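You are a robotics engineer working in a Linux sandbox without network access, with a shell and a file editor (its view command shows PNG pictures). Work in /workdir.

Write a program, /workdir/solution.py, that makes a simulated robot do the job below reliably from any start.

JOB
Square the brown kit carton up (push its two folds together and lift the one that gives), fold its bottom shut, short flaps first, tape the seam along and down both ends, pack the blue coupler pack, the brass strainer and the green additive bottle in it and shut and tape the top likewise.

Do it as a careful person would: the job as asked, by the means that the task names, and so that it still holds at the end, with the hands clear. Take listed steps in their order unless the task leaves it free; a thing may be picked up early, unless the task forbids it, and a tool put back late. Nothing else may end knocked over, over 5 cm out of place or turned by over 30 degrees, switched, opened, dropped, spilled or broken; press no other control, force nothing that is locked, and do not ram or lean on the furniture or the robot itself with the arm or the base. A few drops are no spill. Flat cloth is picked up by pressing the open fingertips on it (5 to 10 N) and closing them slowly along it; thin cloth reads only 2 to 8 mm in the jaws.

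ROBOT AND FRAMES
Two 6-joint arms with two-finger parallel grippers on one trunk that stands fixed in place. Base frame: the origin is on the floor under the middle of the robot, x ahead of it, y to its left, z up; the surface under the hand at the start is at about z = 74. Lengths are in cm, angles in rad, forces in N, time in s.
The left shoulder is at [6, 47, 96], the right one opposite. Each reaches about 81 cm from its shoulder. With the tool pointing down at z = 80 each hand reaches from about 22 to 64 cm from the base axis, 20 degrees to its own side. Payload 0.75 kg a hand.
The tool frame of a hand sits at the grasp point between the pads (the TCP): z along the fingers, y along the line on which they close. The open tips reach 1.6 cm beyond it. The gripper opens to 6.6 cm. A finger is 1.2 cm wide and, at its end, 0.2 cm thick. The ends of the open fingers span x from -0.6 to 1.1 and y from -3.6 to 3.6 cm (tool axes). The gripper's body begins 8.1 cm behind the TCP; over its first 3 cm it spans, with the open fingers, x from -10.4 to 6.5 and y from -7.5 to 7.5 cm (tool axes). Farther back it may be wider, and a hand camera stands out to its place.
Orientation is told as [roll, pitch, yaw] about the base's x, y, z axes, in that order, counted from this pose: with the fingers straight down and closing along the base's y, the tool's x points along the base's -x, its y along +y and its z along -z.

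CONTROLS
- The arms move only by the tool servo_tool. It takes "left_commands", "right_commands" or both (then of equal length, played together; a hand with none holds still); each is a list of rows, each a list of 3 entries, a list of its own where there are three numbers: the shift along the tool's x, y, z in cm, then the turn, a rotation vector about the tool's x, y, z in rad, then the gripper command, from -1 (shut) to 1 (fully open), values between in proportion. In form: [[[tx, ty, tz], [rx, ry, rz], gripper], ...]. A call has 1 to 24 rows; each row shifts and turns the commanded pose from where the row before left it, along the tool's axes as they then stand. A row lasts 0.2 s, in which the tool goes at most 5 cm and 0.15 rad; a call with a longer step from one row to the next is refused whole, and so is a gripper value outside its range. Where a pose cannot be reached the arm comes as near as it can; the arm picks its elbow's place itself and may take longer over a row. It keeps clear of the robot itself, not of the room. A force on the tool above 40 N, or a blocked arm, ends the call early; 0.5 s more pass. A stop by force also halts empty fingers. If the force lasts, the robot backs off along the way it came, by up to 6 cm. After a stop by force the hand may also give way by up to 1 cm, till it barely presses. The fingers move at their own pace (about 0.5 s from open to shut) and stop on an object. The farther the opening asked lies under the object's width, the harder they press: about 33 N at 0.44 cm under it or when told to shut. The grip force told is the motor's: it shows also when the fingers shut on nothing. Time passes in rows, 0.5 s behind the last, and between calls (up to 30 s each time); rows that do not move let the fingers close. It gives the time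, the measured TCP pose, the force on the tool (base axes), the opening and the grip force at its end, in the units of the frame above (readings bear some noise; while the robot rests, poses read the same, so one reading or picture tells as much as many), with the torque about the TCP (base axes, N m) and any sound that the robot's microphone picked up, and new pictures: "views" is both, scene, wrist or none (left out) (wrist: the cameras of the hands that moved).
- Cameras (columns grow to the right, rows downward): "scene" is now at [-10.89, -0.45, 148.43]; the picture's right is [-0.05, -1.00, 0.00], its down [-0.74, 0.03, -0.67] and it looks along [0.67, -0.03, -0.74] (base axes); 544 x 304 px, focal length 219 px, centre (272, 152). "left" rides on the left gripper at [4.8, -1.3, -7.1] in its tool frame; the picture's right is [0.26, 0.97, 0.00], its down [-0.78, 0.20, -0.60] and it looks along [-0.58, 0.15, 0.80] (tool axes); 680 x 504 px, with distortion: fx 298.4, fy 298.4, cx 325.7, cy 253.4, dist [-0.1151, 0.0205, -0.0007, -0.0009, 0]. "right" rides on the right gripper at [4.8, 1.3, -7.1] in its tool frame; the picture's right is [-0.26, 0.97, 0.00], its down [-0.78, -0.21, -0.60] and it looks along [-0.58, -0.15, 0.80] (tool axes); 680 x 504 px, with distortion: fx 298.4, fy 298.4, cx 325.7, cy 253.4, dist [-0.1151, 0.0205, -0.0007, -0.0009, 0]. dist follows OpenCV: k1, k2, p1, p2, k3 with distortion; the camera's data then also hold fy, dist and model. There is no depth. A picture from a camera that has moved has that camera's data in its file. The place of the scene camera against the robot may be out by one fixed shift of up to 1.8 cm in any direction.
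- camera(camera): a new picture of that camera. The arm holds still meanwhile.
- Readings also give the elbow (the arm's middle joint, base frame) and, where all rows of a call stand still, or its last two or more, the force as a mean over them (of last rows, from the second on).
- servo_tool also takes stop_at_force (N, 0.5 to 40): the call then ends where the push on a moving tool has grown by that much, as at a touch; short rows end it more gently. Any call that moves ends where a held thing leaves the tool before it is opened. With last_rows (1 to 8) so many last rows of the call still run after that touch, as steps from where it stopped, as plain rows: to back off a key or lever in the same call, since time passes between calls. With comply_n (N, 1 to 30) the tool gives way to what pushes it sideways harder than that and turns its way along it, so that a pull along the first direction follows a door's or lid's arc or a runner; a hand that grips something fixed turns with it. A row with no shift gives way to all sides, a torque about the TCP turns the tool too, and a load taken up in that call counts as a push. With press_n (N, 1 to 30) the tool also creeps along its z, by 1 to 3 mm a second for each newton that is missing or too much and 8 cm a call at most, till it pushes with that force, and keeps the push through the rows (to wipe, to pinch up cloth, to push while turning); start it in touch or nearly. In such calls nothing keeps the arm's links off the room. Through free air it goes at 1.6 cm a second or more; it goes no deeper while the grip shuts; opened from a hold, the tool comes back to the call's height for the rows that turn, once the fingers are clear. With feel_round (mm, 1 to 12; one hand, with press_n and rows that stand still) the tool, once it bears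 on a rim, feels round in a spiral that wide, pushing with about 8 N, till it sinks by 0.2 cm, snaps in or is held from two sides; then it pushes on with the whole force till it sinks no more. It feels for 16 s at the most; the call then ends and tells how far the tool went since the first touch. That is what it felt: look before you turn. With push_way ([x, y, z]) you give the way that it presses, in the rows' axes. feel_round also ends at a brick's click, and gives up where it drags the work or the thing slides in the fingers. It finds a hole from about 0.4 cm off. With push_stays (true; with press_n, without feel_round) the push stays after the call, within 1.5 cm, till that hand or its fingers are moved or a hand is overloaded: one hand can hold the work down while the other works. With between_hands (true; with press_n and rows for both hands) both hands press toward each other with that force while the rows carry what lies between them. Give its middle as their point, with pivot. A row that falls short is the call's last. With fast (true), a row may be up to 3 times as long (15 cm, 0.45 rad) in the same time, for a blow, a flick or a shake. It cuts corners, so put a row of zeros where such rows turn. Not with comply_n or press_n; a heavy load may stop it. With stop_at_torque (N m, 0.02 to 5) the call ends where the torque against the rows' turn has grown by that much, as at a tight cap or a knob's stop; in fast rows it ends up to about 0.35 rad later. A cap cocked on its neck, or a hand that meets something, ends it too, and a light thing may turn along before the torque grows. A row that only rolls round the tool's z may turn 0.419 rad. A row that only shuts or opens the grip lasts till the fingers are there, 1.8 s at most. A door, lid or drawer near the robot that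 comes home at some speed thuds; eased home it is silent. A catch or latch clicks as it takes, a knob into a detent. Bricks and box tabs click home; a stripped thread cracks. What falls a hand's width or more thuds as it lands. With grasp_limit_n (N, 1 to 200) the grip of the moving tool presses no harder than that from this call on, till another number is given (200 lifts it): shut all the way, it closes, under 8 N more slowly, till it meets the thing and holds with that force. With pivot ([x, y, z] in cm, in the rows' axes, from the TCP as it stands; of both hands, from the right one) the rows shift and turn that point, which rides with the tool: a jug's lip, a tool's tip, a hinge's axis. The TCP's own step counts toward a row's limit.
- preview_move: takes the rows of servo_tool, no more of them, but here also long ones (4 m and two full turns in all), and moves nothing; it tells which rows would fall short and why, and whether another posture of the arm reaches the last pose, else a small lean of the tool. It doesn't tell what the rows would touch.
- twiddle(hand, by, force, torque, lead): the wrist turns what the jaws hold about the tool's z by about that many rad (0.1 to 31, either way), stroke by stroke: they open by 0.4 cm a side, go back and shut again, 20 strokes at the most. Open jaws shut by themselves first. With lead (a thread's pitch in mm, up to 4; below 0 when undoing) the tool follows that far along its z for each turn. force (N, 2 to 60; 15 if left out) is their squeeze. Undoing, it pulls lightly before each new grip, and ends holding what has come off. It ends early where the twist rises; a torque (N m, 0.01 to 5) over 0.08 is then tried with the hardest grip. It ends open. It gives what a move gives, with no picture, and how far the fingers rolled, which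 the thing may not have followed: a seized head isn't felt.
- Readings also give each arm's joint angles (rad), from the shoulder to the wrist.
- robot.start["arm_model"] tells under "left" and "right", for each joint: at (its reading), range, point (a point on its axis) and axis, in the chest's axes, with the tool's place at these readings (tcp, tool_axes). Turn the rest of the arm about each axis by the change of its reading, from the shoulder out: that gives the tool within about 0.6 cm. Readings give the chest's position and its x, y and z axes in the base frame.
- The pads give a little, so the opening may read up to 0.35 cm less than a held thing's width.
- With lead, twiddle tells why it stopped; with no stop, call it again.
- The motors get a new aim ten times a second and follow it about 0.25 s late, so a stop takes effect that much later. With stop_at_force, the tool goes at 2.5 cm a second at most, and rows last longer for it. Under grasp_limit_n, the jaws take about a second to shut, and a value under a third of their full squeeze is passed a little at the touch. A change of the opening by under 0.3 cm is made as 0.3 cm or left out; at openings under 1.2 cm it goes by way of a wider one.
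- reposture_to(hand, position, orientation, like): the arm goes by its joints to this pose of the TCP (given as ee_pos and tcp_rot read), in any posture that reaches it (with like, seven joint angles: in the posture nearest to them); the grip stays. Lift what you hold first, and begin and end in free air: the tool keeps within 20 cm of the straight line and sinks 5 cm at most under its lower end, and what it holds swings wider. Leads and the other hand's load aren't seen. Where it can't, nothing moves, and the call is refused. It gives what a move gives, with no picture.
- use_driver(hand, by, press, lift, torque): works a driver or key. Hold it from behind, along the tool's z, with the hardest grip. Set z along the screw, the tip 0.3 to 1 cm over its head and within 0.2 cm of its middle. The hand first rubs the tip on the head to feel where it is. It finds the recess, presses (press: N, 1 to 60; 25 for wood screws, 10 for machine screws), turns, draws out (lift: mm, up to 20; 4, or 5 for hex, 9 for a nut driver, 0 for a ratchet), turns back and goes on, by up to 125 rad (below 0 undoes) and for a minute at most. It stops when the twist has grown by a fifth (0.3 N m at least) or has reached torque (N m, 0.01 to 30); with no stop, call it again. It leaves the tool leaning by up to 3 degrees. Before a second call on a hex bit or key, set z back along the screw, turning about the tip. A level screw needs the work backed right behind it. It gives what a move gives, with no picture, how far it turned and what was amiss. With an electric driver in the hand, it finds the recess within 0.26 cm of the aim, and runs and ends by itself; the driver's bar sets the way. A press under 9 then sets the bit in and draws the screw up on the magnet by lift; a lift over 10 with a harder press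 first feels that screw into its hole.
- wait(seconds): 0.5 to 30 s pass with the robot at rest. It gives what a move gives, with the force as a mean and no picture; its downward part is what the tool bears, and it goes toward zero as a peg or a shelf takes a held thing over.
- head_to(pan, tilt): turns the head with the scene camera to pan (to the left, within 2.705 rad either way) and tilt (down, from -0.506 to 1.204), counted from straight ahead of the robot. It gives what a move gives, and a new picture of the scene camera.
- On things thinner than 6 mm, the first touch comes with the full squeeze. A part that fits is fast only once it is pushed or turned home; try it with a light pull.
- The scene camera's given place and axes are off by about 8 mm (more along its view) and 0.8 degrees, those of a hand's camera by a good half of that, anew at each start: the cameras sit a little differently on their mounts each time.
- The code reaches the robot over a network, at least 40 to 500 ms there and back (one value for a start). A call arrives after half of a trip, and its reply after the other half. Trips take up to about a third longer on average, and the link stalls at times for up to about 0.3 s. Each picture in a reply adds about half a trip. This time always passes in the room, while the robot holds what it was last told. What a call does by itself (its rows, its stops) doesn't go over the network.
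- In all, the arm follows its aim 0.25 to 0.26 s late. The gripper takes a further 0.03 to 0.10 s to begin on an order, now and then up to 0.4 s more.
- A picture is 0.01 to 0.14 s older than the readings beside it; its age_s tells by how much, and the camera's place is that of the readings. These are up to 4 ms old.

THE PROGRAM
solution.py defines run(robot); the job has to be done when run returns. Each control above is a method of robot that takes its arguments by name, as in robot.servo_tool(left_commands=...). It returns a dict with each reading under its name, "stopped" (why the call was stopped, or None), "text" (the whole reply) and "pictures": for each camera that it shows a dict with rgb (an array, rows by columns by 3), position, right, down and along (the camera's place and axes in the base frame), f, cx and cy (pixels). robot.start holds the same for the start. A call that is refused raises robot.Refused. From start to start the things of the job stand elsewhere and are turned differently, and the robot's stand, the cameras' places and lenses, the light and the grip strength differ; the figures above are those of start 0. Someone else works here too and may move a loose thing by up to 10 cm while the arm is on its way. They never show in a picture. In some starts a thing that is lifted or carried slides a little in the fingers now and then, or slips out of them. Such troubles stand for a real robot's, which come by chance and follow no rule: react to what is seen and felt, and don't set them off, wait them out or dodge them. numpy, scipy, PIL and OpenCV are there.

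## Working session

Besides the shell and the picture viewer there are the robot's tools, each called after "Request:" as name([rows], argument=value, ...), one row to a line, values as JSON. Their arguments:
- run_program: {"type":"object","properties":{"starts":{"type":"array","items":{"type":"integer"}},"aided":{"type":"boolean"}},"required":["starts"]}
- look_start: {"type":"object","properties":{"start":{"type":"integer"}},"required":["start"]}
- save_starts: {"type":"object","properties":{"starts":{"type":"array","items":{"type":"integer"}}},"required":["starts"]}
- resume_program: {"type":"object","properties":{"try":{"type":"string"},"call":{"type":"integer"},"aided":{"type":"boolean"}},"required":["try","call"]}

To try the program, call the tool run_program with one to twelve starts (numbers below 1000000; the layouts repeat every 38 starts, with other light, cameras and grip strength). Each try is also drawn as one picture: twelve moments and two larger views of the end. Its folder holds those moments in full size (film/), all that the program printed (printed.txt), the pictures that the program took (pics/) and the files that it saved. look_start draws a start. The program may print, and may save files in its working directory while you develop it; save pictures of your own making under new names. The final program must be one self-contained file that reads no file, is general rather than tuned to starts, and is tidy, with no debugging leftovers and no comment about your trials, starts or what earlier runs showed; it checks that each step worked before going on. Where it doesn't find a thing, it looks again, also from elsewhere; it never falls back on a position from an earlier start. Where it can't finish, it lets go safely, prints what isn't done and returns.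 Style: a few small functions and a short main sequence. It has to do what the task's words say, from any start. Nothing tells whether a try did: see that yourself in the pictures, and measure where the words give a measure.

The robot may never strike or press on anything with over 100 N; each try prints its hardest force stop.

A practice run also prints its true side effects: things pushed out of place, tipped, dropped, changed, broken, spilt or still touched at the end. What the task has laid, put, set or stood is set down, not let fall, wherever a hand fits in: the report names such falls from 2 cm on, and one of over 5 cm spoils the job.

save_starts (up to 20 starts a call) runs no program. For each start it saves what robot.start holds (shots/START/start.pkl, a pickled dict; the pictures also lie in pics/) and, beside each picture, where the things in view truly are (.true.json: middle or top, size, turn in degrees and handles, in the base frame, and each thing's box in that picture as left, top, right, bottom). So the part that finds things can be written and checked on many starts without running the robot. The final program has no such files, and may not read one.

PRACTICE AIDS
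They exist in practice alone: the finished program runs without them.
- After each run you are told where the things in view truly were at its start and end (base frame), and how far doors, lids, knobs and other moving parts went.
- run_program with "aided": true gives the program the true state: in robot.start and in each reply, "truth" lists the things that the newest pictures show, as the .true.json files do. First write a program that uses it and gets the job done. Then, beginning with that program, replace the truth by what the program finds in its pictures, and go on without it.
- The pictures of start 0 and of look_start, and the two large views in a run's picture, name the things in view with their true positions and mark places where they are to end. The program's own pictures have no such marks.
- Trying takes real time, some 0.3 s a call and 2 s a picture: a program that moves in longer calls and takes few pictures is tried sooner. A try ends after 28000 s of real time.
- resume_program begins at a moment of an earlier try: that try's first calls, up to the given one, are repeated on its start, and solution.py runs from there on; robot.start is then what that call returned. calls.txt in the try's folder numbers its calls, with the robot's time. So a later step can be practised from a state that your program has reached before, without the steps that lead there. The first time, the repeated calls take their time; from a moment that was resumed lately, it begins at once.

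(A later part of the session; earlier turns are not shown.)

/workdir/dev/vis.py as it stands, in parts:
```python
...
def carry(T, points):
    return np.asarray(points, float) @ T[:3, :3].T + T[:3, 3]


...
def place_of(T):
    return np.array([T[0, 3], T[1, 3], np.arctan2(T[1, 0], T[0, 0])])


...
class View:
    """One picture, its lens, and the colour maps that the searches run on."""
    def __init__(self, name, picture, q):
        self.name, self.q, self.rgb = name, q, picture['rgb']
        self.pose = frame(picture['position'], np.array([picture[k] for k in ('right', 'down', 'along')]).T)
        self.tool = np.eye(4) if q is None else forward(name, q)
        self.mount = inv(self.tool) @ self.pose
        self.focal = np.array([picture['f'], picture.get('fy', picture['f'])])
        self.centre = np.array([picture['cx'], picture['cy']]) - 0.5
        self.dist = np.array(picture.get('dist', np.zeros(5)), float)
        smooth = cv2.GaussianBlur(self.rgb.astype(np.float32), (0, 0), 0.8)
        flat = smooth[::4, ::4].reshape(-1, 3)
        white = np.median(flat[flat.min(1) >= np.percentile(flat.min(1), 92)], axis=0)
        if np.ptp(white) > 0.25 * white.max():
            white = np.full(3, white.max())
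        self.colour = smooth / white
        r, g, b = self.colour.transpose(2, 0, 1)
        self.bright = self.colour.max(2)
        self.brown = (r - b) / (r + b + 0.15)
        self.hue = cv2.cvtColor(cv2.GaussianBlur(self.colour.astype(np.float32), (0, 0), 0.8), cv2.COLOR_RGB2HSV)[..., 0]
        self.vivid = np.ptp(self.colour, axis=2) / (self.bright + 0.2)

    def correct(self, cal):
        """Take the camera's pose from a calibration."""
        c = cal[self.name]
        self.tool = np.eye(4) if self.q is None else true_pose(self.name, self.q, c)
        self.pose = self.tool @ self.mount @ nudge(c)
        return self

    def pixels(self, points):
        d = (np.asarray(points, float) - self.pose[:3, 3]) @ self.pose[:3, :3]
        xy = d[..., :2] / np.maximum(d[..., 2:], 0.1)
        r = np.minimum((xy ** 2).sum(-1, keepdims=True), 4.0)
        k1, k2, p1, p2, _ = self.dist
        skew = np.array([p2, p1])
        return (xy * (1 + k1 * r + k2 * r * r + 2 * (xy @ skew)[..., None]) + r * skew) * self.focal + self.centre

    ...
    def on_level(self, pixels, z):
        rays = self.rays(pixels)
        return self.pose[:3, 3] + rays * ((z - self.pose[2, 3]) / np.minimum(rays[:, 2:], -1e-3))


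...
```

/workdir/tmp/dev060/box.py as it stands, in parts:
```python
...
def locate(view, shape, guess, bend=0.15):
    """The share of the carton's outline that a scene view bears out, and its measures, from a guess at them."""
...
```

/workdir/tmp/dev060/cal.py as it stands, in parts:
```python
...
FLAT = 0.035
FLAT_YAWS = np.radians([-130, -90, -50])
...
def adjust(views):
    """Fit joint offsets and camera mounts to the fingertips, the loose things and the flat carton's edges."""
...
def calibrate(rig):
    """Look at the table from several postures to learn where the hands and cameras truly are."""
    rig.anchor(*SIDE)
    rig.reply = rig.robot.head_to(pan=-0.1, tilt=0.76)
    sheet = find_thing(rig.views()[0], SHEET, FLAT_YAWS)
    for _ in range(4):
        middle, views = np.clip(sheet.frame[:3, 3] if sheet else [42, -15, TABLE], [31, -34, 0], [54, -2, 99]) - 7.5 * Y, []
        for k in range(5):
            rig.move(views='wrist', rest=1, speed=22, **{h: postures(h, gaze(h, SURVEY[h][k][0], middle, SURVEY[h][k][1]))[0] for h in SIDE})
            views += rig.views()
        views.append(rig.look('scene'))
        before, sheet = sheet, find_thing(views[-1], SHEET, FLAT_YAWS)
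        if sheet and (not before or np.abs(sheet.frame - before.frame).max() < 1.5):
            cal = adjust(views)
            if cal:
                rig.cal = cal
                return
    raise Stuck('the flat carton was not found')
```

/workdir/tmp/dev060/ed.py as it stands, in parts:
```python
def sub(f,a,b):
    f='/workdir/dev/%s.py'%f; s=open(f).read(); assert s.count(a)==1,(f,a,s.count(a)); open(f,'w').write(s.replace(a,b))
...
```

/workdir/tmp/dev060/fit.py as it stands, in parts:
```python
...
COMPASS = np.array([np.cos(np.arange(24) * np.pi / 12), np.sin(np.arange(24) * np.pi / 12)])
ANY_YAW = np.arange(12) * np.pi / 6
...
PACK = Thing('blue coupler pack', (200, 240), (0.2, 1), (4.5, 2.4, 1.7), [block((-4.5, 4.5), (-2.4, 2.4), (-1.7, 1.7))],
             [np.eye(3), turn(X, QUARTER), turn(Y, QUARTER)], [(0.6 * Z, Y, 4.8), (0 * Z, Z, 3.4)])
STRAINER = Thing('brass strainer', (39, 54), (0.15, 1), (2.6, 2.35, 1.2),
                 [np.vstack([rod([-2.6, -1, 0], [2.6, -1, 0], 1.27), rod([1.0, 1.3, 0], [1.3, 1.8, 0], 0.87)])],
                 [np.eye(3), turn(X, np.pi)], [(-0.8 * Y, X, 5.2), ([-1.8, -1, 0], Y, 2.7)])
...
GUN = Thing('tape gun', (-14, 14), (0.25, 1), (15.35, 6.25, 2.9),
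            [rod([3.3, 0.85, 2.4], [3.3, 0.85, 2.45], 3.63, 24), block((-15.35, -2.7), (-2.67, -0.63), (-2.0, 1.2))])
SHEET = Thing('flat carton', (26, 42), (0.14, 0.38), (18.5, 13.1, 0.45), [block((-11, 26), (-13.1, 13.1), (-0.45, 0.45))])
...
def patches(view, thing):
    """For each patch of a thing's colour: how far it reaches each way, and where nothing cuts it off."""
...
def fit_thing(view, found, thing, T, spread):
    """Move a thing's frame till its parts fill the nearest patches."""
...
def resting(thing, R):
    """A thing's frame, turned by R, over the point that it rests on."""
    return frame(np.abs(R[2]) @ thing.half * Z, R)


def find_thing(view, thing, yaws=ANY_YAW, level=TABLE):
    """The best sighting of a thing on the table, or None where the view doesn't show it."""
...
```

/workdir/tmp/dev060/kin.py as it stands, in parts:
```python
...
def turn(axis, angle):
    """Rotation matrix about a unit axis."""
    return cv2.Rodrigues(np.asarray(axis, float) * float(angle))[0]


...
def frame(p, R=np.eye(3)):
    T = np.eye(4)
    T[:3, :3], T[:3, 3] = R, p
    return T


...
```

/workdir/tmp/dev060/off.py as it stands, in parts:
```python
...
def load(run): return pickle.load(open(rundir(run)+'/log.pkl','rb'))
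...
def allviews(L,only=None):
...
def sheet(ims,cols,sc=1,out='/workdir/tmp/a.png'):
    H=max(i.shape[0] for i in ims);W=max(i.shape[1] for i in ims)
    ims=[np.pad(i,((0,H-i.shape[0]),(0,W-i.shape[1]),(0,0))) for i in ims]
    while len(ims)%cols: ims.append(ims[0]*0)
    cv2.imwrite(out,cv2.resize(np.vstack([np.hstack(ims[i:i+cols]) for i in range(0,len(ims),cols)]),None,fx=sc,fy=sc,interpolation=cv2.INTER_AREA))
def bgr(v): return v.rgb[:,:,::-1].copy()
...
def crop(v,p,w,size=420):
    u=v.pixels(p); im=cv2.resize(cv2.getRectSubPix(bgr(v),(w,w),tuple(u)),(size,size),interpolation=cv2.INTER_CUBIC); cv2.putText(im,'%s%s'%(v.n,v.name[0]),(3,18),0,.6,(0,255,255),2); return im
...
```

```bash
cd /workdir; cat dev/job.py dev/main.py dev/dbg.py dev/off.py
```

```text
# ---------------------------------------------------------------- the steps of the job

SEAM = (38.2, -5.5, -0.47)
PACKING = {PACK: ((4.9, -1.5, 1.5), QUARTER, -0.28), STRAINER: ((-4.7, -3.6, 1.4), 0, 0.22), BOTTLE: ((-1.0, 2.8, 0.6), QUARTER, 0)}
HINGE = {upended: 18.35, upright: 10.9}


def see(rig, *forms, bend=0.03):
    """Measure the carton anew, in its last form or the likeliest of those given; gives its frame on the table."""
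    view = rig.look('scene')
    share, measures, shape = max(((*locate(view, shape, np.r_[rig.carton[:3], angles], bend), shape)
                                  for shape, angles in forms or [(rig.shape, rig.carton[3:])]), key=lambda fit: fit[0])
    if share < 0.55:
        raise Stuck('the carton is not seen as it should be')
    U = on_table(*measures[:3])
    corners = np.vstack([carry(inv(U) @ T, block(*zip(-half, half))) for T, half in zip(*shape(measures))])
    rig.shape, rig.carton, rig.tall = shape, measures, (U, np.abs(corners).max(0))
    return U


def approach(rig, ways):
    """Take both hands to where their ways round the carton begin, till it is still seen in its place."""
    for _ in range(3):
        before = on_table(*rig.carton[:3])
        rig.travel(**{h: ways(h, before) for h in SIDE})
        U = see(rig)
        if np.abs(U - before).max() < 1.5:
            return U
    raise Stuck('the carton does not stay in its place')


def both(stops):
    return {h: stops(h) for h in SIDE}


def work_line(rig):
    """The y at which the flat carton leaves the right hand room beside the tape gun."""
    return max(0, rig.home[1, 3] + 46)


def make_room(rig):
    """Stand the three things in a row on the left, out of the arms' way."""
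    for _ in range(7):
        rig.travel(left=REST, right=REST)
        if rig.home is None:
            rig.home = search(rig, GUN)
        view, row = rig.look('scene'), work_line(rig) + 36
        rig.kit = {t: seen.frame if seen else search(rig, t) for t in KIT for seen in [find_thing(view, t)]}
        waiting = [t for t in KIT if rig.kit[t][1, 3] < row - 3]
        if not waiting:
            return
        thing = max(waiting, key=lambda t: rig.kit[t][1, 3] - 0.3 * rig.kit[t][0, 3])
        taken = [T[0, 3] for t, T in rig.kit.items() if t not in waiting]
        spots = [(0.004 * abs(x - rig.kit[thing][0, 3]) + 0.3 * off ** 2, on_table(x, row, yaw + off + QUARTER * (thing is PACK)))
                 for x in (35, 46, 57) if all(abs(x - other) > 5.5 for other in taken) for yaw in (0, np.pi) for off in (0, -0.7, 0.7)]
        transfer(rig, thing, spots, [])
    raise Stuck('the things do not stay out of the way')


def lay_ready(rig):
    """Slide the flat carton to where both hands reach its folds."""
    goal = np.array([41, work_line(rig), -QUARTER])
    for _ in range(5):
        rig.travel(left=REST, right=REST)
        sheet = find_thing(rig.look('scene'), SHEET, FLAT_YAWS)
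        rig.carton = place_of(sheet.frame) if sheet else np.array([40, -12, -QUARTER])
        F = see(rig, (tube, [FLAT]), bend=0.01)
        if (np.abs(rig.carton[:3] - goal) < [2, 1.5, 0.08]).all():
            return
        press = tips([15, 0, 0.9], -Z, -Y)
        drag(rig, 'right', eased('right', F @ press), on_table(*goal) @ press)
    raise Stuck('the flat carton does not slide into place')


def prod(hand, F, u, z, lean):
    """A shut hand with its tips at a fold of the lying carton, leaning in by so many degrees."""
    return F @ tool([u, 0, z], [SIDE[hand] * np.tan(np.radians(lean)), 0, -1], -X) @ frame(-TIP)


def inward(U, force):
    return both(lambda h: SIDE[h] * force * U[:3, 0])


def break_open(rig):
    """Push the flat carton's two folds together and lift the right one; gives the frame of the wall that lies."""
    def tip(hand):
        return carry(inv(F), rig.tip(hand))
    fold = {'left': -11.9, 'right': 27.3}
    F = approach(rig, lambda h, F: [prod(h, F, fold[h], 8, 35), prod(h, F, fold[h], 0, 35)])
    rig.move(speed=10, **both(lambda h: [prod(h, F, fold[h], z, 35) for z in (4, 1.2)]))
    rig.move(speed=2, rest=1, **both(lambda h: prod(h, F, fold[h], -0.3, 35)))
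    low, high = tip('left')[2] + 0.15, tip('right')[2] + 0.62
    rig.move(speed=2, right=prod('right', F, fold['right'], high, 35))
    rig.trim('right', within=0.1)
    u = tip('left')[0] + 0.2
    rig.move(speed=2, right=prod('right', F, u + 36.8, high, 35))
    stop, push = prod('left', F, u, low, 35), inward(F, 24)
    rig.move(speed=0.25, left=stop, right=prod('right', F, u + 36.8, high, 35), push={**push, 'left': push['left'] - 3 * Z})
    rig.move(speed=1, rest=1, left=stop, right=prod('right', F, u + 36.8, high + 1.1, 35))
    return F @ frame((u + 11.3) * X)


def at_fold(hand, F, angle, radius=14.85):
    """A hand at its fold while the end walls stand at an angle in degrees; from 50 on the carton slides to the right."""
    a, slid = np.radians(angle), np.interp(angle, [50, 110], [0, 8])
    if hand == 'right':
        return prod(hand, F, 11 + slid + radius * np.cos(a), 0.3 + radius * np.sin(a), np.interp(angle, [10, 40, 90, 130], [36, 61, 45, 25]))
    z = np.interp(angle, [45, 70, 105], [0, 1.05, 3.75])
    u = np.interp(angle, [10, 50], [-10.8, -11.4]) + slid + z / np.tan(a)
    return prod(hand, F, u, 0.45 + z, np.interp(angle, [10, 60, 105], [36, 38, 63]))


def catch_folds(rig, angle):
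    """Set the hands to the folds of a carton that stands partly open; gives the frame that it has slid from."""
    back = frame(-np.interp(angle, [50, 110], [0, 8]) * X)
    F = approach(rig, lambda h, F: [frame([0, 4 * SIDE[h], 7]) @ at_fold(h, F @ back, angle)]) @ back
    rig.move(speed=6, **both(lambda h: [frame(gap * SIDE[h] * Y) @ at_fold(h, F, angle) for gap in (2, 0)]))
    return F


def raise_walls(rig, F, start):
    """Swing the end walls up from an angle in degrees, and on past square so that they spring back to it."""
    for end, force in ((14, 20), (25, 12), (40, 6), (60, 3), (110, 0.5)):
        if end > start:
            angles, start = np.linspace(start, end, 6)[1:], end
            rig.move(speed=5, push=inward(F, force), **both(lambda h: [at_fold(h, F, a) for a in angles]))
            if end < 100 and (rig.lag('right') - rig.lag('left')) @ F[:3, 0] > 1.5:
                raise Stuck('the fold does not give')
    rig.move(left=[prod('left', F, -16, 8, 63), prod('left', F, -22, 16, 45)], push=inward(F, 0))
    rig.move(speed=5, rest=3, push=inward(F, 0), right=[at_fold('right', F, a) for a in (120, 130, 140, 149)])
    rig.move(speed=7, right=[at_fold('right', F @ frame(np.interp(a, [50, 110], [8, 0]) * X), a, 15.4 if a > 60 else 20)
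                             for a in range(140, 59, -10)])
    rig.move(right=prod('right', F, 31, 18, 45))
    rig.carton = place_of(F @ frame(8 * X))


def square_up(rig):
    angle = np.degrees(rig.carton[3]) if rig.shape else 0
    if angle < 12:
        lay_ready(rig)
    rig.grip.update(left=-1, right=-1)
    if angle < 73:
        raise_walls(rig, break_open(rig) if angle < 12 else catch_folds(rig, angle), max(angle, 7))
    see(rig, (tube, [1.45]), bend=0.3)
    if abs(rig.carton[3] - QUARTER) > 0.3:
        raise Stuck('the carton does not stay square')


def carry_between(rig, clasp, way, force, speed):
    """Press both hands on opposite walls, take the carton along a way of frames, and let go."""
    def push(T, force):
        return both(lambda h: force * clasp(h, T, 0)[:3, 2])
    rig.move(speed=9, **both(lambda h: [clasp(h, way[0], 3), clasp(h, way[0], 0)]))
    rig.move(speed=0.3, push=push(way[0], force), **both(lambda h: clasp(h, way[0], -0.1)))
    for T in way[1:]:
        rig.move(speed=speed, push=push(T, force), **both(lambda h: clasp(h, T, -0.1)))
    rig.move(speed=4, push=push(T, 0), **both(lambda h: clasp(h, T, 1.5)))
    rig.move(**both(lambda h: [frame(2 * Z) @ clasp(h, T, 4), frame((TABLE + 25 - T[2, 3]) * Z) @ clasp(h, T, 6)]))


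def stand_up(rig):
    """Lift the squared carton by its end walls and stand it bottom up."""
    def clasp(hand, T, gap):
        return T @ tips([-SIDE[hand] * (11.36 + gap), -1.3, 0], SIDE[hand] * X, -Z)

    def way():
        start = lying(*rig.carton)
        turning = [frame(np.r_[start[:2, 3], TABLE + z], start[:3, :3] @ turn(X, -QUARTER * share))
                   for share, z in ((0, 13), (0.1, 16.5), (0.3, 17.5), (0.5, 18), (0.75, 17.5), (1, 15))]
        end = on_table(*goal) @ frame(15 * Z, turn(X, np.pi))
        return [start] + turning + [blend(turning[-1], end, 0.5), end, frame(-1.8 * Z) @ end]
    if rig.shape is upended:
        return
    goal = (40.5, -7, -1.08)
    rig.grip.update(left=1, right=1)
    approach(rig, lambda h, _: [frame(6 * Z) @ clasp(h, way()[0], 5)] + [clasp(h, T, 0) for T in way()])
    carry_between(rig, clasp, way(), 9.5, 8)
    rig.carton = np.array(goal)
    see(rig, (upended, OPEN))


def fold_short(rig):
    """Fold both short flaps in, pinch their creases so that they stay, and slide the carton to where it is taped."""
    def straddle(hand, U, x, z, lean=0.0):
        s = -SIDE[hand]
        return eased(hand, U @ tips([s * x, 0, HINGE[rig.shape] + z], [-s * lean, 0, -1], -s * Y), 59.5)
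    rig.grip.update(left=1, right=1)
    goal = on_table(*SEAM)
    U = approach(rig, lambda h, U: [straddle(h, U, 18, 9, 0.2), straddle(h, U, 11, 0), straddle(h, goal, 11, 0)])
    rig.move(speed=10, **both(lambda h: straddle(h, U, 17.5, 4.8, 0.2)))
    rig.move(speed=5, **both(lambda h: [straddle(h, U, 13, 4.6, 0.2), straddle(h, U, 10.6, 3, 0.15)]))
    rig.move(speed=5, rest=1, push=both(lambda h: -3 * Z), **both(lambda h: [straddle(h, U, 10.3, 0, 0.05), straddle(h, U, 11, -1.9)]))
    rig.jaws(left=0.9, right=0.9)
    if max(map(rig.width, SIDE)) > 1.6:
        raise Stuck('the short flaps do not fold in')
    rig.push = both(lambda h: 0 * Z)
    for share, z in ((0.1, -1.2), (0.4, -1.2), (0.7, -1.2), (1, -1.2), (1, -1.9)):
        rig.move(tries=3, speed=8, **both(lambda h: straddle(h, blend(U, goal, share), 11, z)))
    rig.jaws(left=6.6, right=6.6)
    rig.move(speed=10, **both(lambda h: [straddle(h, goal, 10.5, 2), straddle(h, goal, 11, 10)]))
    rig.carton[:3], rig.carton[3::2] = SEAM, QUARTER


def fold_long(rig):
    """Fold both long flaps shut and leave the left hand holding them down."""
    def behind(hand, U, angle, out=0.0):
        s, a = SIDE[hand], np.radians(angle)
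        lean = np.radians(np.interp(angle, [-55, 0, 90], [82, 55, 45 - 9 * s]))
        tip = [-3.5, s * (7.68 + out), HINGE[rig.shape] + 0.35] + turn(X, s * a) @ [0, s * 0.5, 5.6 + 0.3 * s]
        return U @ tips(tip, [0, -s * np.sin(lean), -np.cos(lean)], -Z)
    first = min(np.degrees(rig.carton[4::2].min()), 0) - 12
    rig.grip.update(left=1, right=1)
    U = approach(rig, lambda h, U: [frame(4 * Z) @ behind(h, U, first, 4), behind(h, U, 90)])
    if rig.carton[4::2].max() < 0.35 and np.abs(U - on_table(*SEAM)).max() > 3:
        raise Stuck('the carton is not where it can be taped')
    rig.move(speed=9, **both(lambda h: [behind(h, U, first, 3)] + [behind(h, U, a) for a in np.linspace(first, -3, 4)]))
    for angles in ((10, 20, 35), (50, 70, 80, 90)):
        push = both(lambda h: -4 * SIDE[h] * U[:3, :3] @ turn(X, SIDE[h] * np.radians(angles[-1]))[:, 1])
        rig.move(speed=4, push=push, **both(lambda h: [behind(h, U, a) for a in angles]))
        if min(rig.lag(h) @ unit(push[h]) for h in SIDE) < -1.2:
            raise Stuck('the long flaps do not fold in')
    pivot = carry(U, [-0.2, 1.78, HINGE[rig.shape] + 0.5])
    swing = [frame(pivot, turn(Z, yaw) @ turn(U[:3, 1], rock)) @ frame(-pivot) @ behind('left', U, 90)
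             for yaw, rock in ((0, 0.15), (0.55, 0.15), (0.55, 0))]
    rig.move(speed=4, rest=1, left=swing)
    rig.move(left=swing[-1], push={'left': -13 * Z})
    rig.move(right=[frame(2 * Z) @ behind('right', U, 90), frame(8 * Z) @ behind('right', U, 90, 12)], push={'right': 0 * Z})
    see(rig, (rig.shape, SHUT))


def turn_over(rig):
    """Lift the carton by its long walls and stand it on its taped bottom."""
    def clasp(hand, T, gap):
        return T @ tips([0, SIDE[hand] * (7.86 + gap), -1.6], -SIDE[hand] * Y, Z + SIDE[hand] * X)

    def way(U):
        return [blend(U, on_table(*goal), share) @ frame([2.5 * np.sin(np.pi * share), 0, z], turn(Y, np.pi * share)) for share, z in (
            (0, 13.15), (0, 15), (0.1, 17.5), (0.25, 19), (0.4, 19), (0.55, 16), (0.7, 14.5), (0.85, 12.5), (1, 8), (1, 5.8))]
    if rig.shape is upright:
        return
    goal = (37.5, -2, -0.37)
    rig.grip.update(left=1, right=1)
    U = approach(rig, lambda h, U: [frame(6 * Z) @ clasp(h, way(U)[0], 5)] + [clasp(h, T, 0) for T in way(U)])
    carry_between(rig, clasp, way(U), 10, 6)
    rig.carton = np.array(goal)
    see(rig, (upright, OPEN))


def spread_flaps(rig):
    """Bend the long top flaps outward so that a hand fits into the carton."""
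    def over(hand, U, y, z, lean=33):
        s = SIDE[hand]
        return U @ tips([0, s * y, HINGE[upright] + 0.4 + z], [0, -s * np.tan(np.radians(lean)), -1], [0, s, -1])

    def on_flap(hand, U, angle):
        _, y, z = turn(X, -np.radians(angle)) @ [0, -0.6, 5]
        return over(hand, U, 7.68 + y, z, max(12 + angle / 2, 33))
    U = approach(rig, lambda h, U: [over(h, U, 13, 12), over(h, U, 5.8, 9), on_flap(h, U, 100)])
    rig.move(speed=8, **both(lambda h: [over(h, U, 5.8, 9), over(h, U, 5.8, 6), over(h, U, 8.5, 5)]))
    rig.move(speed=6, rest=1, **both(lambda h: [on_flap(h, U, a) for a in (50, 65, 85, 104)]))
    rig.move(speed=9, **both(lambda h: [on_flap(h, U, 75), on_flap(h, U, 45), over(h, U, 8, 7), over(h, U, 14, 14)]))
    see(rig, (upright, SPREAD), bend=0.3)
    if rig.carton[4::2].max() > -0.6:
        raise Stuck('the top flaps do not stay spread')


def unpacked(rig, U):
    """Look into the carton; gives the things that are not in it."""
    def inside(T):
        return (np.abs(carry(inv(U), T[:3, 3])) < [11, 7.5, 10]).all()
    rig.grip['left'] = 1
    rig.travel(views='wrist', left=[gaze('left', carry(U, [1, 0.5, 33]), carry(U, 4 * X), -2.75)])
    for thing in KIT:
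        seen = find_thing(rig.views()[0], thing, level=TABLE + 0.7)
        if seen and inside(seen.frame):
            rig.kit[thing] = seen.frame
    return [thing for thing in KIT if not inside(rig.kit[thing])]


def pack(rig):
    """Set the three things into the carton, the tall one in the middle where the short flaps pass it."""
    for _ in range(6):
        rig.travel(left=REST, right=REST)
        U = see(rig, bend=0.1)
        waiting = unpacked(rig, U)
        if not waiting:
            return
        point, yaw, lean = PACKING[waiting[0]]
        walls = [(T @ frame(-2 * Y), half + [0.5, 2, 0]) for k, (T, half) in enumerate(zip(*upright(rig.carton))) if k % 3 != 1]
        spots = [(0.6 * abs(off) + 0.2 * np.linalg.norm(shift), U @ frame(point + shift, turn(Y, lean) @ turn(Z, yaw + half + off)))
                 for half in (0, np.pi) for off in (0, QUARTER) for shift in block((-0.6, 0, 0.6), (-0.7, 0, 0.7), [0])]
        transfer(rig, waiting[0], spots, walls)
    raise Stuck('the things do not stay in the carton')

def main(rig,spy):
    G=globals()
    def tap(name,say):
        f=G[name]
        def g(*a,**k):
            r=f(*a,**k); spy.notes.append((spy.n,name,say(r,*a))); return r
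        G[name]=g
    spy.notes=spy.log[0]['notes']=[]
    tap('locate',lambda r,v,shape,*a:'%s %.2f %s %s'%(shape.__name__,r[0],r[1][:2],np.degrees(r[1][2:]).round()))
    tap('measure_grip',lambda r,*a:str(carry(handle()@inv(rig.held),ROLLER)-ROLLER))
    tap('band',lambda r,*a:str(r))
    tap('unpacked',lambda r,*a:str([place_of(inv(on_table(*rig.carton[:3]))@T).round(1).tolist() for t,T in rig.kit.items() if t not in r]))
    lg=let_go
    def let(rig):
        import traceback,sys; print('  at',spy.n,[f.name+':%d'%f.lineno for f in traceback.extract_tb(sys.exc_info()[2])][1:-1])
        if os.environ.get('DRYRUN') or HALT or rig.step==0: raise SystemExit
        lg(rig)
    G['let_go']=let
    for k in range(getattr(rig,'step',0),min(LAST+1,len(STEPS))):
        rig.step=k
        if k: spy.mark(); print('[%d@%d]'%(k,spy.n),end=' ')
        if not persist(rig,*STEPS[k][1:]): print('GAVE UP'); break
    else: rig.step=LAST+1; spy.mark(); print('[end@%d]'%spy.n)
    print(*[n[2] for n in spy.notes if n[1] in('measure_grip','band')])
import os
import pickle
np.set_printoptions(suppress=True,linewidth=200,precision=2)
class Spy:
    def __init__(s,robot):
        s.r=robot; s.start=robot.start; s.Refused=robot.Refused; s.log=[dict(name='start',r=robot.start)]; s.truth={}; s.rig=None; s.n=0
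        s.note(robot.start)
    def note(s,r):
        for t in r.get('truth',[]): s.truth[t['name'].replace('brown kit carton ','')]=dict(t,n=s.n)
    def __getattr__(s,name):
        def f(**kw):
            r=getattr(s.r,name)(**kw); s.n+=1; s.note(r)
            import copy
            st=None if s.rig is None else copy.deepcopy({k:({t.name:T for t,T in v.items()} if k=='kit' else getattr(v,'__name__',v)) for k,v in vars(s.rig).items() if k not in('robot','reply')})
            s.log.append(dict(name=name,kw=kw,r=r,rig=st,n=s.n))
            if r.get('stopped'): print('  STOP',s.n,r['stopped'][11:].split(';')[0])
            for k,v in r.items():
                if not any(w in k for w in ['ee_pos','tcp_rot','force','torque','grip_width','joint','elbow','chest','head','truth','pictures','text','stopped','heard','taken','stops so far']) and k!='t': print('  MSG',s.n,k,v)
            return r
        return f
    def box(s,dx=(.5,0,0)):
        t=max((s.truth[k] for k in('left wall','back wall') if k in s.truth),key=lambda t:t['n']+.5*('back' in t['name']))
        back='back' in t['name']; a=np.radians(180-t['now'] if back else t['now']); z=-unit(t['axis']); d=np.subtract(t['pivot'],t['centre']); d=unit(d-z*(d@z))
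        sl=7.5*np.array([np.cos(a),-np.sin(a),0]); piv=sl+(11 if back else -11)*X; dl=unit(piv-carton(np.eye(4),a)[0][3 if back else 0][:3,3])
        R=np.column_stack([d,np.cross(z,d),z])@np.column_stack([dl,np.cross(Z,dl),Z]).T
        return frame(t['pivot']-R@piv+dx,R)
    def mark(s): s.rig.reply=s.wait(seconds=.5)
    def save(s): pickle.dump(s.log,open('log.pkl','wb'))
    def state(s,tag=''):
        o=[]
        for k,t in s.truth.items():
            if t['n']!=s.n: continue
            if 'now' in t and (abs(t['now'])<1 or k=='back wall'): continue
            if 'now' in t: o.append(''.join(w[:2] if i==0 else w[0] for i,w in enumerate(k.split()[:2]))+'=%d'%t['now'])
            elif k=='brown kit carton' or (k=='red tape gun' and t['tilt']+abs(t['yaw']-5)>0): o.append('%s%s y%d t%d'%(k[-3:],t['centre'],t['yaw'],t['tilt']))
        r=s.rig.reply
        print(s.n,tag,' '.join(sorted(o)),*['|%s %s e%s F%s w%.2f'%(h[0],s.rig.pose(h)[:3,3].round(1),(s.rig.pose(h)-s.rig.target(h))[:3,3].round(1),np.round(r[h+'_wrist_force']),r[h+'_grip_width']) for h in SIDE])
def run(robot):
    spy=Spy(robot); rig=Rig(spy); spy.rig=rig
    if RESUME:
        import base64; spy.n,st=pickle.loads(base64.b64decode(RESUME)); vars(rig).update(st); spy.note(robot.start); rig.kit={t:rig.kit[t.name] for t in KIT if t.name in rig.kit}
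        exec(FIX)
        if isinstance(getattr(rig,'shape',0),str): rig.shape=globals()[rig.shape]
        if not isinstance(rig.tall,tuple): rig.tall=(on_table(*rig.carton[:3]),np.array([11.4,7.9,26]))
    try: main(rig,spy)
    except SystemExit: pass
    except Exception:
        import traceback; print('FAILED at',spy.n,*[l.strip()[-70:] for l in traceback.format_exc().splitlines()[3:] if 'File' in l or l[0]!=' '],sep='\n  ')
    finally: spy.save()
# offline helpers
import os; os.environ["OPENBLAS_NUM_THREADS"]="1"
import pickle,json,sys,time,glob
for _f in open('/workdir/dev/BASE').read().split(): exec(open(f'/workdir/dev/{_f}.py').read())
np.set_printoptions(suppress=True,linewidth=200,precision=2)
def rundir(run):
    n,_,s=str(run).partition('.'); return sorted(glob.glob(f'/workdir/runs/{int(n):03d}_start{s or "*"}'))[0]
def load(run): return pickle.load(open(rundir(run)+'/log.pkl','rb'))
def qq(r,h): return np.delete(np.array(r[h+'_joint angles']),2)
def allviews(L,only=None):
    out=[]; last=None
    cal=[e['rig']['cal'] for e in L if e.get('rig')][-1]
    for i,e in enumerate(L):
        r=e['r']
        if 'left_joint angles' in r: last=r
        if only is not None and e.get('n',i) not in only: continue
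        for n,p in r.get('pictures',{}).items():
            v=View(n,p,qq(last,n) if n in SIDE else None).correct(cal); v.i=i; v.n=e.get('n',i); v.truth={t['name'].replace('brown kit carton ',''):t for t in r.get('truth',[])}; v.reply=last; v.rig=e.get('rig'); out.append(v)
    return out
def dots(im,P,col,r=1):
    for p in P:
        if np.isfinite(p).all() and abs(p).max()<3000: cv2.circle(im,(int(round(p[0]*16)),int(round(p[1]*16))),r*16,col,-1,cv2.LINE_AA,4)
def wire(im,v,frames,halves,col=(0,255,255)):
    for T,h in zip(frames,halves):
        for a,s,t in itertools.product(range(3),(-1,1),(-1,1)):
            p=np.roll([0,s,t],a)*h+np.linspace(-h[a],h[a],8)[:,None]*np.eye(3)[a]
            w=carry(T,p)
            if ((w-v.pose[:3,3])@v.pose[:3,2]>2).all(): cv2.polylines(im,[(v.pixels(w)*16).astype(np.int32)],False,col,1,cv2.LINE_AA,4)
def sheet(ims,cols,sc=1,out='/workdir/tmp/a.png'):
    H=max(i.shape[0] for i in ims);W=max(i.shape[1] for i in ims)
    ims=[np.pad(i,((0,H-i.shape[0]),(0,W-i.shape[1]),(0,0))) for i in ims]
    while len(ims)%cols: ims.append(ims[0]*0)
    cv2.imwrite(out,cv2.resize(np.vstack([np.hstack(ims[i:i+cols]) for i in range(0,len(ims),cols)]),None,fx=sc,fy=sc,interpolation=cv2.INTER_AREA))
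def bgr(v): return v.rgb[:,:,::-1].copy()
grav=own_weight
def rows_of(L,n,h):
    """true tool frames and joints commanded in call n"""
    i=[k for k,e in enumerate(L) if e.get('n')==n][0]; e=L[i]; A=e['rig']['aim'][h]; q=e['rig']['goal'][h]; out=[]
    for r in e['kw'].get(h+'_commands',[])[::-1]:
        p=inverse(h,A,q); q=q if p is None else p; out.append((true_pose(h,q,e['rig']['cal'][h]),q)); A=A@inv(nudge(np.r_[r[0],r[1]]))
    return out[::-1]
def at(L,n): return [e for e in L if e.get('n')==n][0]
def truth(e): return {t['name'].replace('brown kit carton ',''):t for t in e['r'].get('truth',[])}
def crop(v,p,w,size=420):
    u=v.pixels(p); im=cv2.resize(cv2.getRectSubPix(bgr(v),(w,w),tuple(u)),(size,size),interpolation=cv2.INTER_CUBIC); cv2.putText(im,'%s%s'%(v.n,v.name[0]),(3,18),0,.6,(0,255,255),2); return im
def gun_truth(g,G0):
    """true gun frame from its truth entry, starting from a guess"""
    from scipy.optimize import least_squares
    c=np.array(g['centre'],float); h=np.array(g['handles'][0])-c
    def res(w):
        R=turn(w,1)@G0[:3,:3]; lev=np.hypot(*R[:2,0])
        return np.r_[R@[-9.35,-1.65,0]-h,10*lev*wrap(np.arctan2(R[1,0],R[0,0])-np.radians(g['yaw'])),10*(np.arccos(np.clip(R[2,2],-1,1))-np.radians(g['tilt'])),.05*w]
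    r=least_squares(res,np.zeros(3)+1e-3); return frame(c+[.5,0,0],turn(r.x,1)@G0[:3,:3])
```

```bash
cd /workdir; cat > tmp/c1.py <<'E'
exec(open('dev/off.py').read())
L=load('65.94'); V=allviews(L)
print([(v.n,v.name[0]) for v in V])
vs=[v for v in V if v.n>3][:11]
ims=[]
for v in vs:
    im=bgr(v); o=[]
    for th,y in ((SHEET, FLAT_YAWS), (PACK, ANY_YAW), (STRAINER, ANY_YAW), (GUN, ANY_YAW)):
        s=find_thing(v,th,y); o.append('-' if not s else '%.2f %s'%(s.misfit,place_of(s.frame)))
    print(v.n,v.name,o); ims.append(im)
sheet(ims,4,.5)
print([ (t['name'],t.get('centre'),t.get('yaw')) for t in L[0]['r']['truth']][:4])
E
python3 tmp/c1.py
```

```text
[(0, 's'), (0, 'r'), (0, 'l'), (3, 's'), (4, 'r'), (4, 'l'), (5, 'r'), (5, 'l'), (6, 'r'), (6, 'l'), (7, 'r'), (7, 'l'), (8, 'r'), (8, 'l'), (9, 's'), (11, 'r'), (11, 'l'), (12, 'r'), (12, 'l'), (13, 'r'), (13, 'l'), (14, 'r'), (14, 'l'), (15, 'r'), (15, 'l'), (16, 's'), (18, 'r'), (18, 'l'), (19, 'r'), (19, 'l'), (20, 'r'), (20, 'l'), (21, 'r'), (21, 'l'), (22, 'r'), (22, 'l'), (23, 's'), (25, 'r'), (25, 'l'), (26, 'r'), (26, 'l'), (27, 'r'), (27, 'l'), (28, 'r'), (28, 'l'), (29, 'r'), (29, 'l'), (30, 's')]
4 right ['0.26 [ 29.87 -10.91  -1.49]', '0.31 [60.06 21.82 -2.09]', '0.04 [33.61 13.97  0.4 ]', '-']
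4 left ['0.23 [ 31.55 -14.59  -1.5 ]', '0.12 [65.15 15.21  0.47]', '0.30 [72.35 -1.56  0.79]', '-']
5 right ['-', '-', '0.13 [33.43 11.14  0.27]', '-']
5 left ['0.29 [ 32.92 -14.92  -1.5 ]', '-', '0.21 [ 66.89 -14.28   1.1 ]', '0.23 [ 44.75 -66.79  -0.06]']
6 right ['0.25 [29.37 -9.97 -1.48]', '-', '-', '0.13 [ 42.26 -58.75   0.13]']
6 left ['0.36 [33.   -5.64 -1.5 ]', '0.07 [62.03 19.37  0.44]', '0.08 [35.86 15.26  0.31]', '-']
7 right ['-', '-', '0.07 [35.84 15.59  0.35]', '0.31 [ 43.64 -58.53   0.15]']
7 left ['0.32 [34.66 -8.74 -1.5 ]', '0.08 [63.94 18.06  0.49]', '0.10 [37.57 13.33  0.26]', '0.35 [ 47.08 -53.39   0.19]']
8 right ['0.20 [29.32 -9.45 -1.48]', '-', '-', '0.20 [ 42.26 -58.14   0.11]']
8 left ['0.22 [ 32.74 -11.11  -1.47]', '0.23 [64.29 18.25  0.48]', '0.03 [36.39 12.7   0.32]', '-']
9 scene ['-', '0.14 [62.62 19.44  0.49]', '0.08 [34.84 14.74  0.3 ]', '0.11 [ 40.67 -56.69   0.1 ]']
[('brown kit carton', [30.3, -10.6, 74.2], -87.0), ('blue coupler pack', [61.8, 16.9, 75.7], -153.0), ('brown kit carton inside', None, -87.0), ('brass strainer', [35.0, 12.3, 75.2], 16.0)]
```

View /workdir/tmp/a.png

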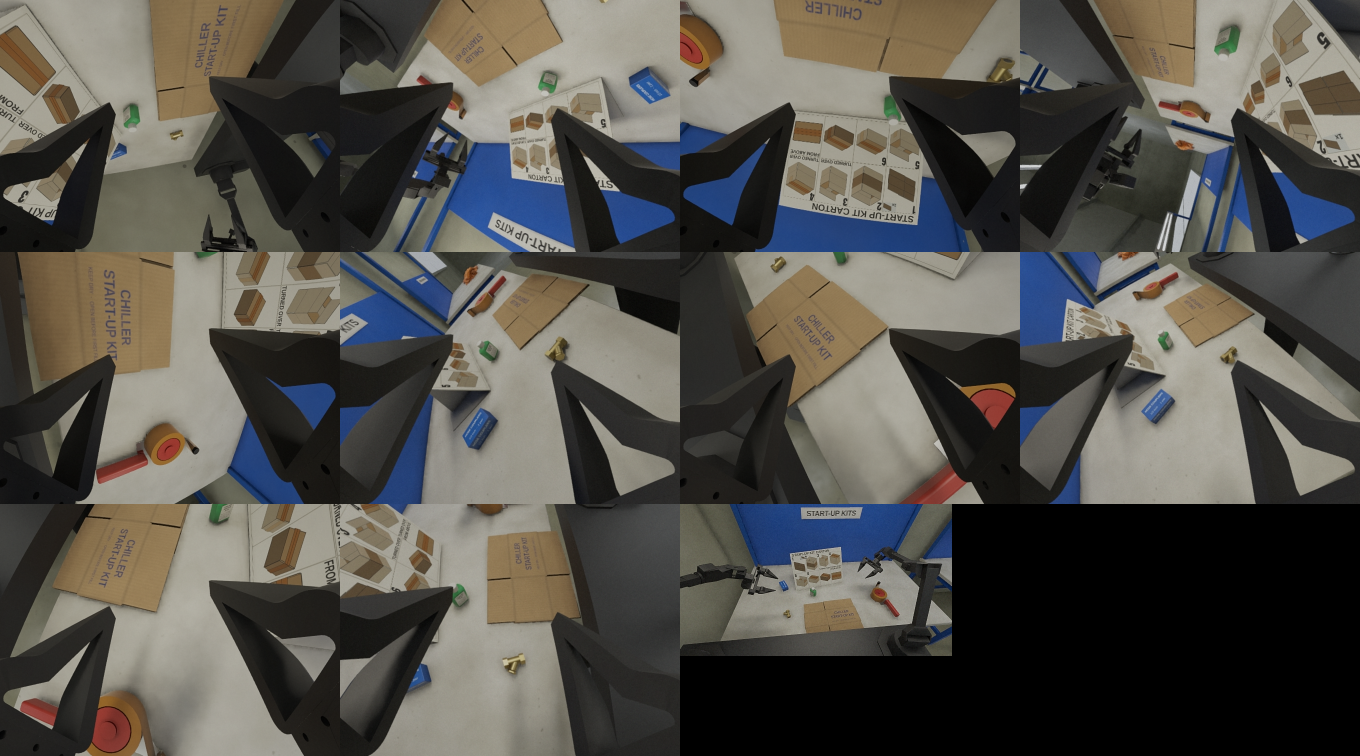

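```bash
cd /workdir; cat > tmp/c2.py <<'E'
exec(open('dev/off.py').read())
L=load('65.94'); v=allviews(L,[9])[0]
print(v.bright[245:275:2,300],v.vivid[245:275:2,300],v.hue[245:275:2,300])
f=patches(v,SHEET)
for reach,sure in f:
    if reach.mean()>15:
        rest=resting(SHEET,np.eye(3)); part=carry(rest,SHEET.parts[0]); middle=v.on_level(COMPASS@reach/12,74.4)[0]
        print(middle,reach.mean()/(v.pixels(part-part.mean(0)+middle)@COMPASS).max(0).mean(),sure)
        for yaw in FLAT_YAWS:
            s=fit_thing(v,f,SHEET,frame(middle,turn(Z,yaw))@frame(-part.mean(0))@rest,np.r_[9,9,0,0,0,1.]); print(s.misfit,place_of(s.frame))
sheet([crop(v,[34,-18,74],200,600)],1)
E
python3 tmp/c2.py
```

```text
[0.81 0.76 0.69 0.62 0.59 0.55 0.54 0.52 0.54 0.54 0.54 0.53 0.52 0.54 0.53] [0.28 0.28 0.29 0.31 0.25 0.07 0.02 0.02 0.02 0.01 0.   0.02 0.03 0.02 0.01] [ 35.24  34.17  33.5   32.92  32.63  30.71  29.53  40.42  41.27  30.97  54.18  68.02  39.39 349.02 352.13]
[ 29.65 -16.12  74.4 ] 0.9057896133637271 [1. 1. 1. 1. 1. 1. 1. 1. 1. 1. 1. 1. 1. 1. 1. 1. 1. 1. 1. 1. 1. 1. 1. 1.]
1.6637426723282722 [34.88 -9.83 -2.22]
0.5304643695741603 [31.69 -8.86 -1.53]
1.5254517745251768 [26.4  -9.9  -1.01]
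[ 46.89 -58.2   74.4 ] 0.3740145981470337 [1. 1. 1. 1. 1. 1. 1. 1. 1. 1. 1. 1. 1. 1. 1. 0. 0. 0. 0. 0. 0. 0. 1. 1.]
0.9817538361592272 [ 65.29 -47.02  -2.37]
1.1770007639347224 [ 55.44 -58.16  -1.24]
1.0547865116602153 [ 54.21 -55.12  -0.72]
[ 71.96 -23.82  74.4 ] 0.47117527652822605 [1. 1. 1. 1. 1. 1. 1. 1. 1. 1. 1. 1. 1. 1. 1. 1. 1. 1. 1. 1. 1. 1. 1. 1.]
1.5865067956460333 [ 81.13 -14.36  -2.21]
1.421443882549436 [ 72.52 -17.42  -1.46]
1.5192335155456267 [ 69.32 -19.68  -0.92]
```

View /workdir/tmp/a.png

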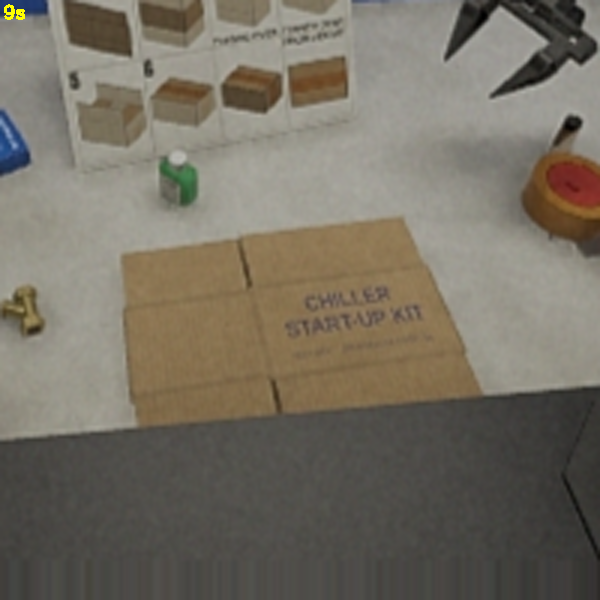

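```bash
cd /workdir; cat dev/ed.py; python3 - <<'E'
exec(open('dev/ed.py').read())
sub('vis',"""        self.colour = smooth / white
""","""        self.colour = smooth / white
        if q is None:
            cv2.fillPoly(self.colour, [self.pixels(PLATE_TOP).astype(np.int32)], (0, 0, 0))
""")
sub('vis',"""pictures

def carry""","""pictures

PLATE_TOP = np.array([[18.3, -55, 84.3], [18.3, 55, 84.3], [0, 55, 84.3], [0, -55, 84.3]])


def carry""")
sub('cal',"""        if sheet and (not before or np.abs(sheet.frame - before.frame).max() < 1.5):
            cal = adjust(views)
            if cal:
                rig.cal = cal
                return
""","""        moved = sheet and before and np.abs(sheet.frame - before.frame).max() > 1.5
        cal = None if moved else adjust(views)
        if cal:
            rig.cal = cal
            return
""")
E
ls shots/0 shots/0/pics; cat > tmp/c3.py <<'E'
exec(open('dev/off.py').read())
for s in range(38):
    r=pickle.load(open(f'shots/{s}/start.pkl','rb')); v=View('scene',r['pictures']['scene'],None)
    t=json.load(open(glob.glob(f'shots/{s}/pics/*scene.true.json')[0])); t=t['things'] if isinstance(t,dict) else t
    c=[x for x in t if x['name']=='brown kit carton'][0]
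    f=find_thing(v,SHEET,FLAT_YAWS); print(s,c['centre'][:2],c['yaw'],'-' if not f else '%.2f %s'%(f.misfit,(place_of(f.frame)[:2]-c['centre'][:2]).round(1)),end=' | ')
L=load('65.94'); V=[v for v in allviews(L) if 3<v.n<10]
print(find_thing(V[-1],SHEET,FLAT_YAWS)[:2]); t=time.time(); cal=adjust(V); print(cal,time.time()-t)
v=V[-1].correct(cal); print(locate(v,tube,np.r_[place_of(find_thing(v,SHEET,FLAT_YAWS).frame),FLAT],.01))
E
python3 tmp/c3.py
```

```text
def sub(f,a,b):
    f='/workdir/dev/%s.py'%f; s=open(f).read(); assert s.count(a)==1,(f,a,s.count(a)); open(f,'w').write(s.replace(a,b))
def fn(f,name,new):
    """replace a top-level function or a method"""
    import re
    f='/workdir/dev/%s.py'%f; s=open(f).read()
    m=re.search(r'^( *)def %s\(.*\n(?:\1 +.*\n|\n(?=\1 +))*'%name,s,re.M); assert m,name
    open(f,'w').write(s[:m.start()]+new.strip('\n')+'\n'+s[m.end():] if new else s[:m.start()]+s[m.end():].lstrip('\n'))
shots/0:
pics
start.pkl

shots/0/pics:
000_left.json
000_left.png
000_left.true.json
000_right.json
000_right.png
000_right.true.json
000_scene.json
000_scene.png
000_scene.true.json
0 [38.8, -14.6] -91.0 0.20 [1.8 0.8] | 1 [46.5, -10.3] -77.0 0.29 [-0.5 -0.8] | 2 [44.3, -7.4] -65.0 0.14 [2.7 0.2] | 3 [46.1, -12.1] -84.0 0.24 [ 2.  -3.5] | 4 [43.5, -0.7] -81.0 0.33 [-0.9  1.5] | 5 [38.7, -14.3] -88.0 0.26 [-1.6  0.8] | 6 [38.2, -3.7] -62.0 0.23 [-0.1  1.8] | 7 [41.9, -26.9] -103.0 0.22 [-0.5  2. ] | 8 [36.3, -10.7] -57.0 0.20 [-0.5 -0.4] | 9 [38.5, -9.7] -72.0 0.28 [-0.3  1.5] | 10 [33.5, -4.5] -59.0 0.34 [0.1 0.9] | 11 [42.3, -8.9] -89.0 0.19 [-1.1  2.6] | 12 [42.0, -21.1] -107.0 0.24 [0.2 1.2] | 13 [45.0, -17.5] -90.0 0.22 [-0.9  0.4] | 14 [38.9, 4.8] -61.0 0.30 [-1.1 -0.3] | Traceback (most recent call last):
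  File "/workdir/tmp/c3.py", line 5, in <module>
    c=[x for x in t if x['name']=='brown kit carton'][0]
      ~~~~~~~~~~~~~~~~~~~~~~~~~~~~~~~~~~~~~~~~~~~~~~~^^^
IndexError: list index out of range
```

```bash
cd /workdir; sed -i "s/c=\[x for x in t if x\['name'\]=='brown kit carton'\]\[0\]/c=([x for x in t if x['name']=='brown kit carton']+[dict(centre=[0,0],yaw=0)])[0]/; s/range(38)/range(15,38)/" tmp/c3.py; python3 tmp/c3.py
```

```text
15 [0, 0] 0 0.20 [ 50.7 -17.7] | 16 [50.2, -11.0] -88.0 - | 17 [50.9, -18.9] -68.0 0.23 [ 0.6 -1.6] | 18 [30.3, -10.6] -87.0 0.22 [-1.6 -2.5] | 19 [40.0, -7.5] -90.0 0.16 [2.9 0.2] | 20 [43.4, -15.8] -105.0 0.18 [-0.8 -1.7] | 21 [42.6, -8.0] -64.0 0.24 [0.2 0.9] | 22 [33.0, -0.4] -83.0 0.24 [-0.3  1.2] | 23 [42.4, -7.5] -67.0 0.25 [ 0.7 -1.5] | 24 [35.7, -12.0] -84.0 0.26 [0.  0.5] | 25 [36.5, -5.2] -101.0 0.25 [-1.6 -1.1] | 26 [41.9, -15.2] -110.0 0.19 [ 0.8 -0.7] | 27 [45.8, -8.3] -76.0 0.18 [-0.7  1.1] | 28 [0, 0] 0 0.13 [ 45.4 -13.5] | 29 [39.6, -21.2] -65.0 0.40 [ 0.8 -0.7] | 30 [41.1, -4.3] -90.0 0.30 [-1.6  1.7] | 31 [40.5, -12.2] -71.0 0.40 [-2.1 -1.2] | 32 [50.9, -14.1] -82.0 0.18 [-0.4 -0.5] | 33 [45.6, -18.8] -67.0 0.30 [-0.4  0.1] | 34 [39.7, -7.9] -98.0 0.21 [0.2 0.7] | 35 [44.3, -10.3] -115.0 0.21 [2.1 0.1] | 36 [38.3, -9.5] -111.0 0.24 [ 2.  -2.7] | 37 [46.4, -11.2] -95.0 0.21 [0.5 0.2] | (np.float64(0.22766573917293376), array([[ 0.06,  1.  ,  0.  , 29.44],
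       [-1.  ,  0.06, -0.  , -8.61],
       [-0.  , -0.  ,  1.  , 74.45],
       [ 0.  ,  0.  ,  0.  ,  1.  ]]))
{'scene': array([ 1.39, -0.05,  1.04, -0.  ,  0.01, -0.  ]), 'left': array([-0.12,  0.04,  0.52,  0.01, -0.  , -0.  , -0.02,  0.01, -0.  ,  0.  ,  0.06,  0.02,  0.  ]), 'right': array([ 0.13,  0.37,  0.22,  0.  , -0.  ,  0.01,  0.02,  0.  ,  0.  , -0.02, -0.01,  0.02, -0.  ])} 5.941387414932251
(np.float64(0.9908256880733946), array([ 29.4 , -10.17,  -1.53,   0.04]))
```

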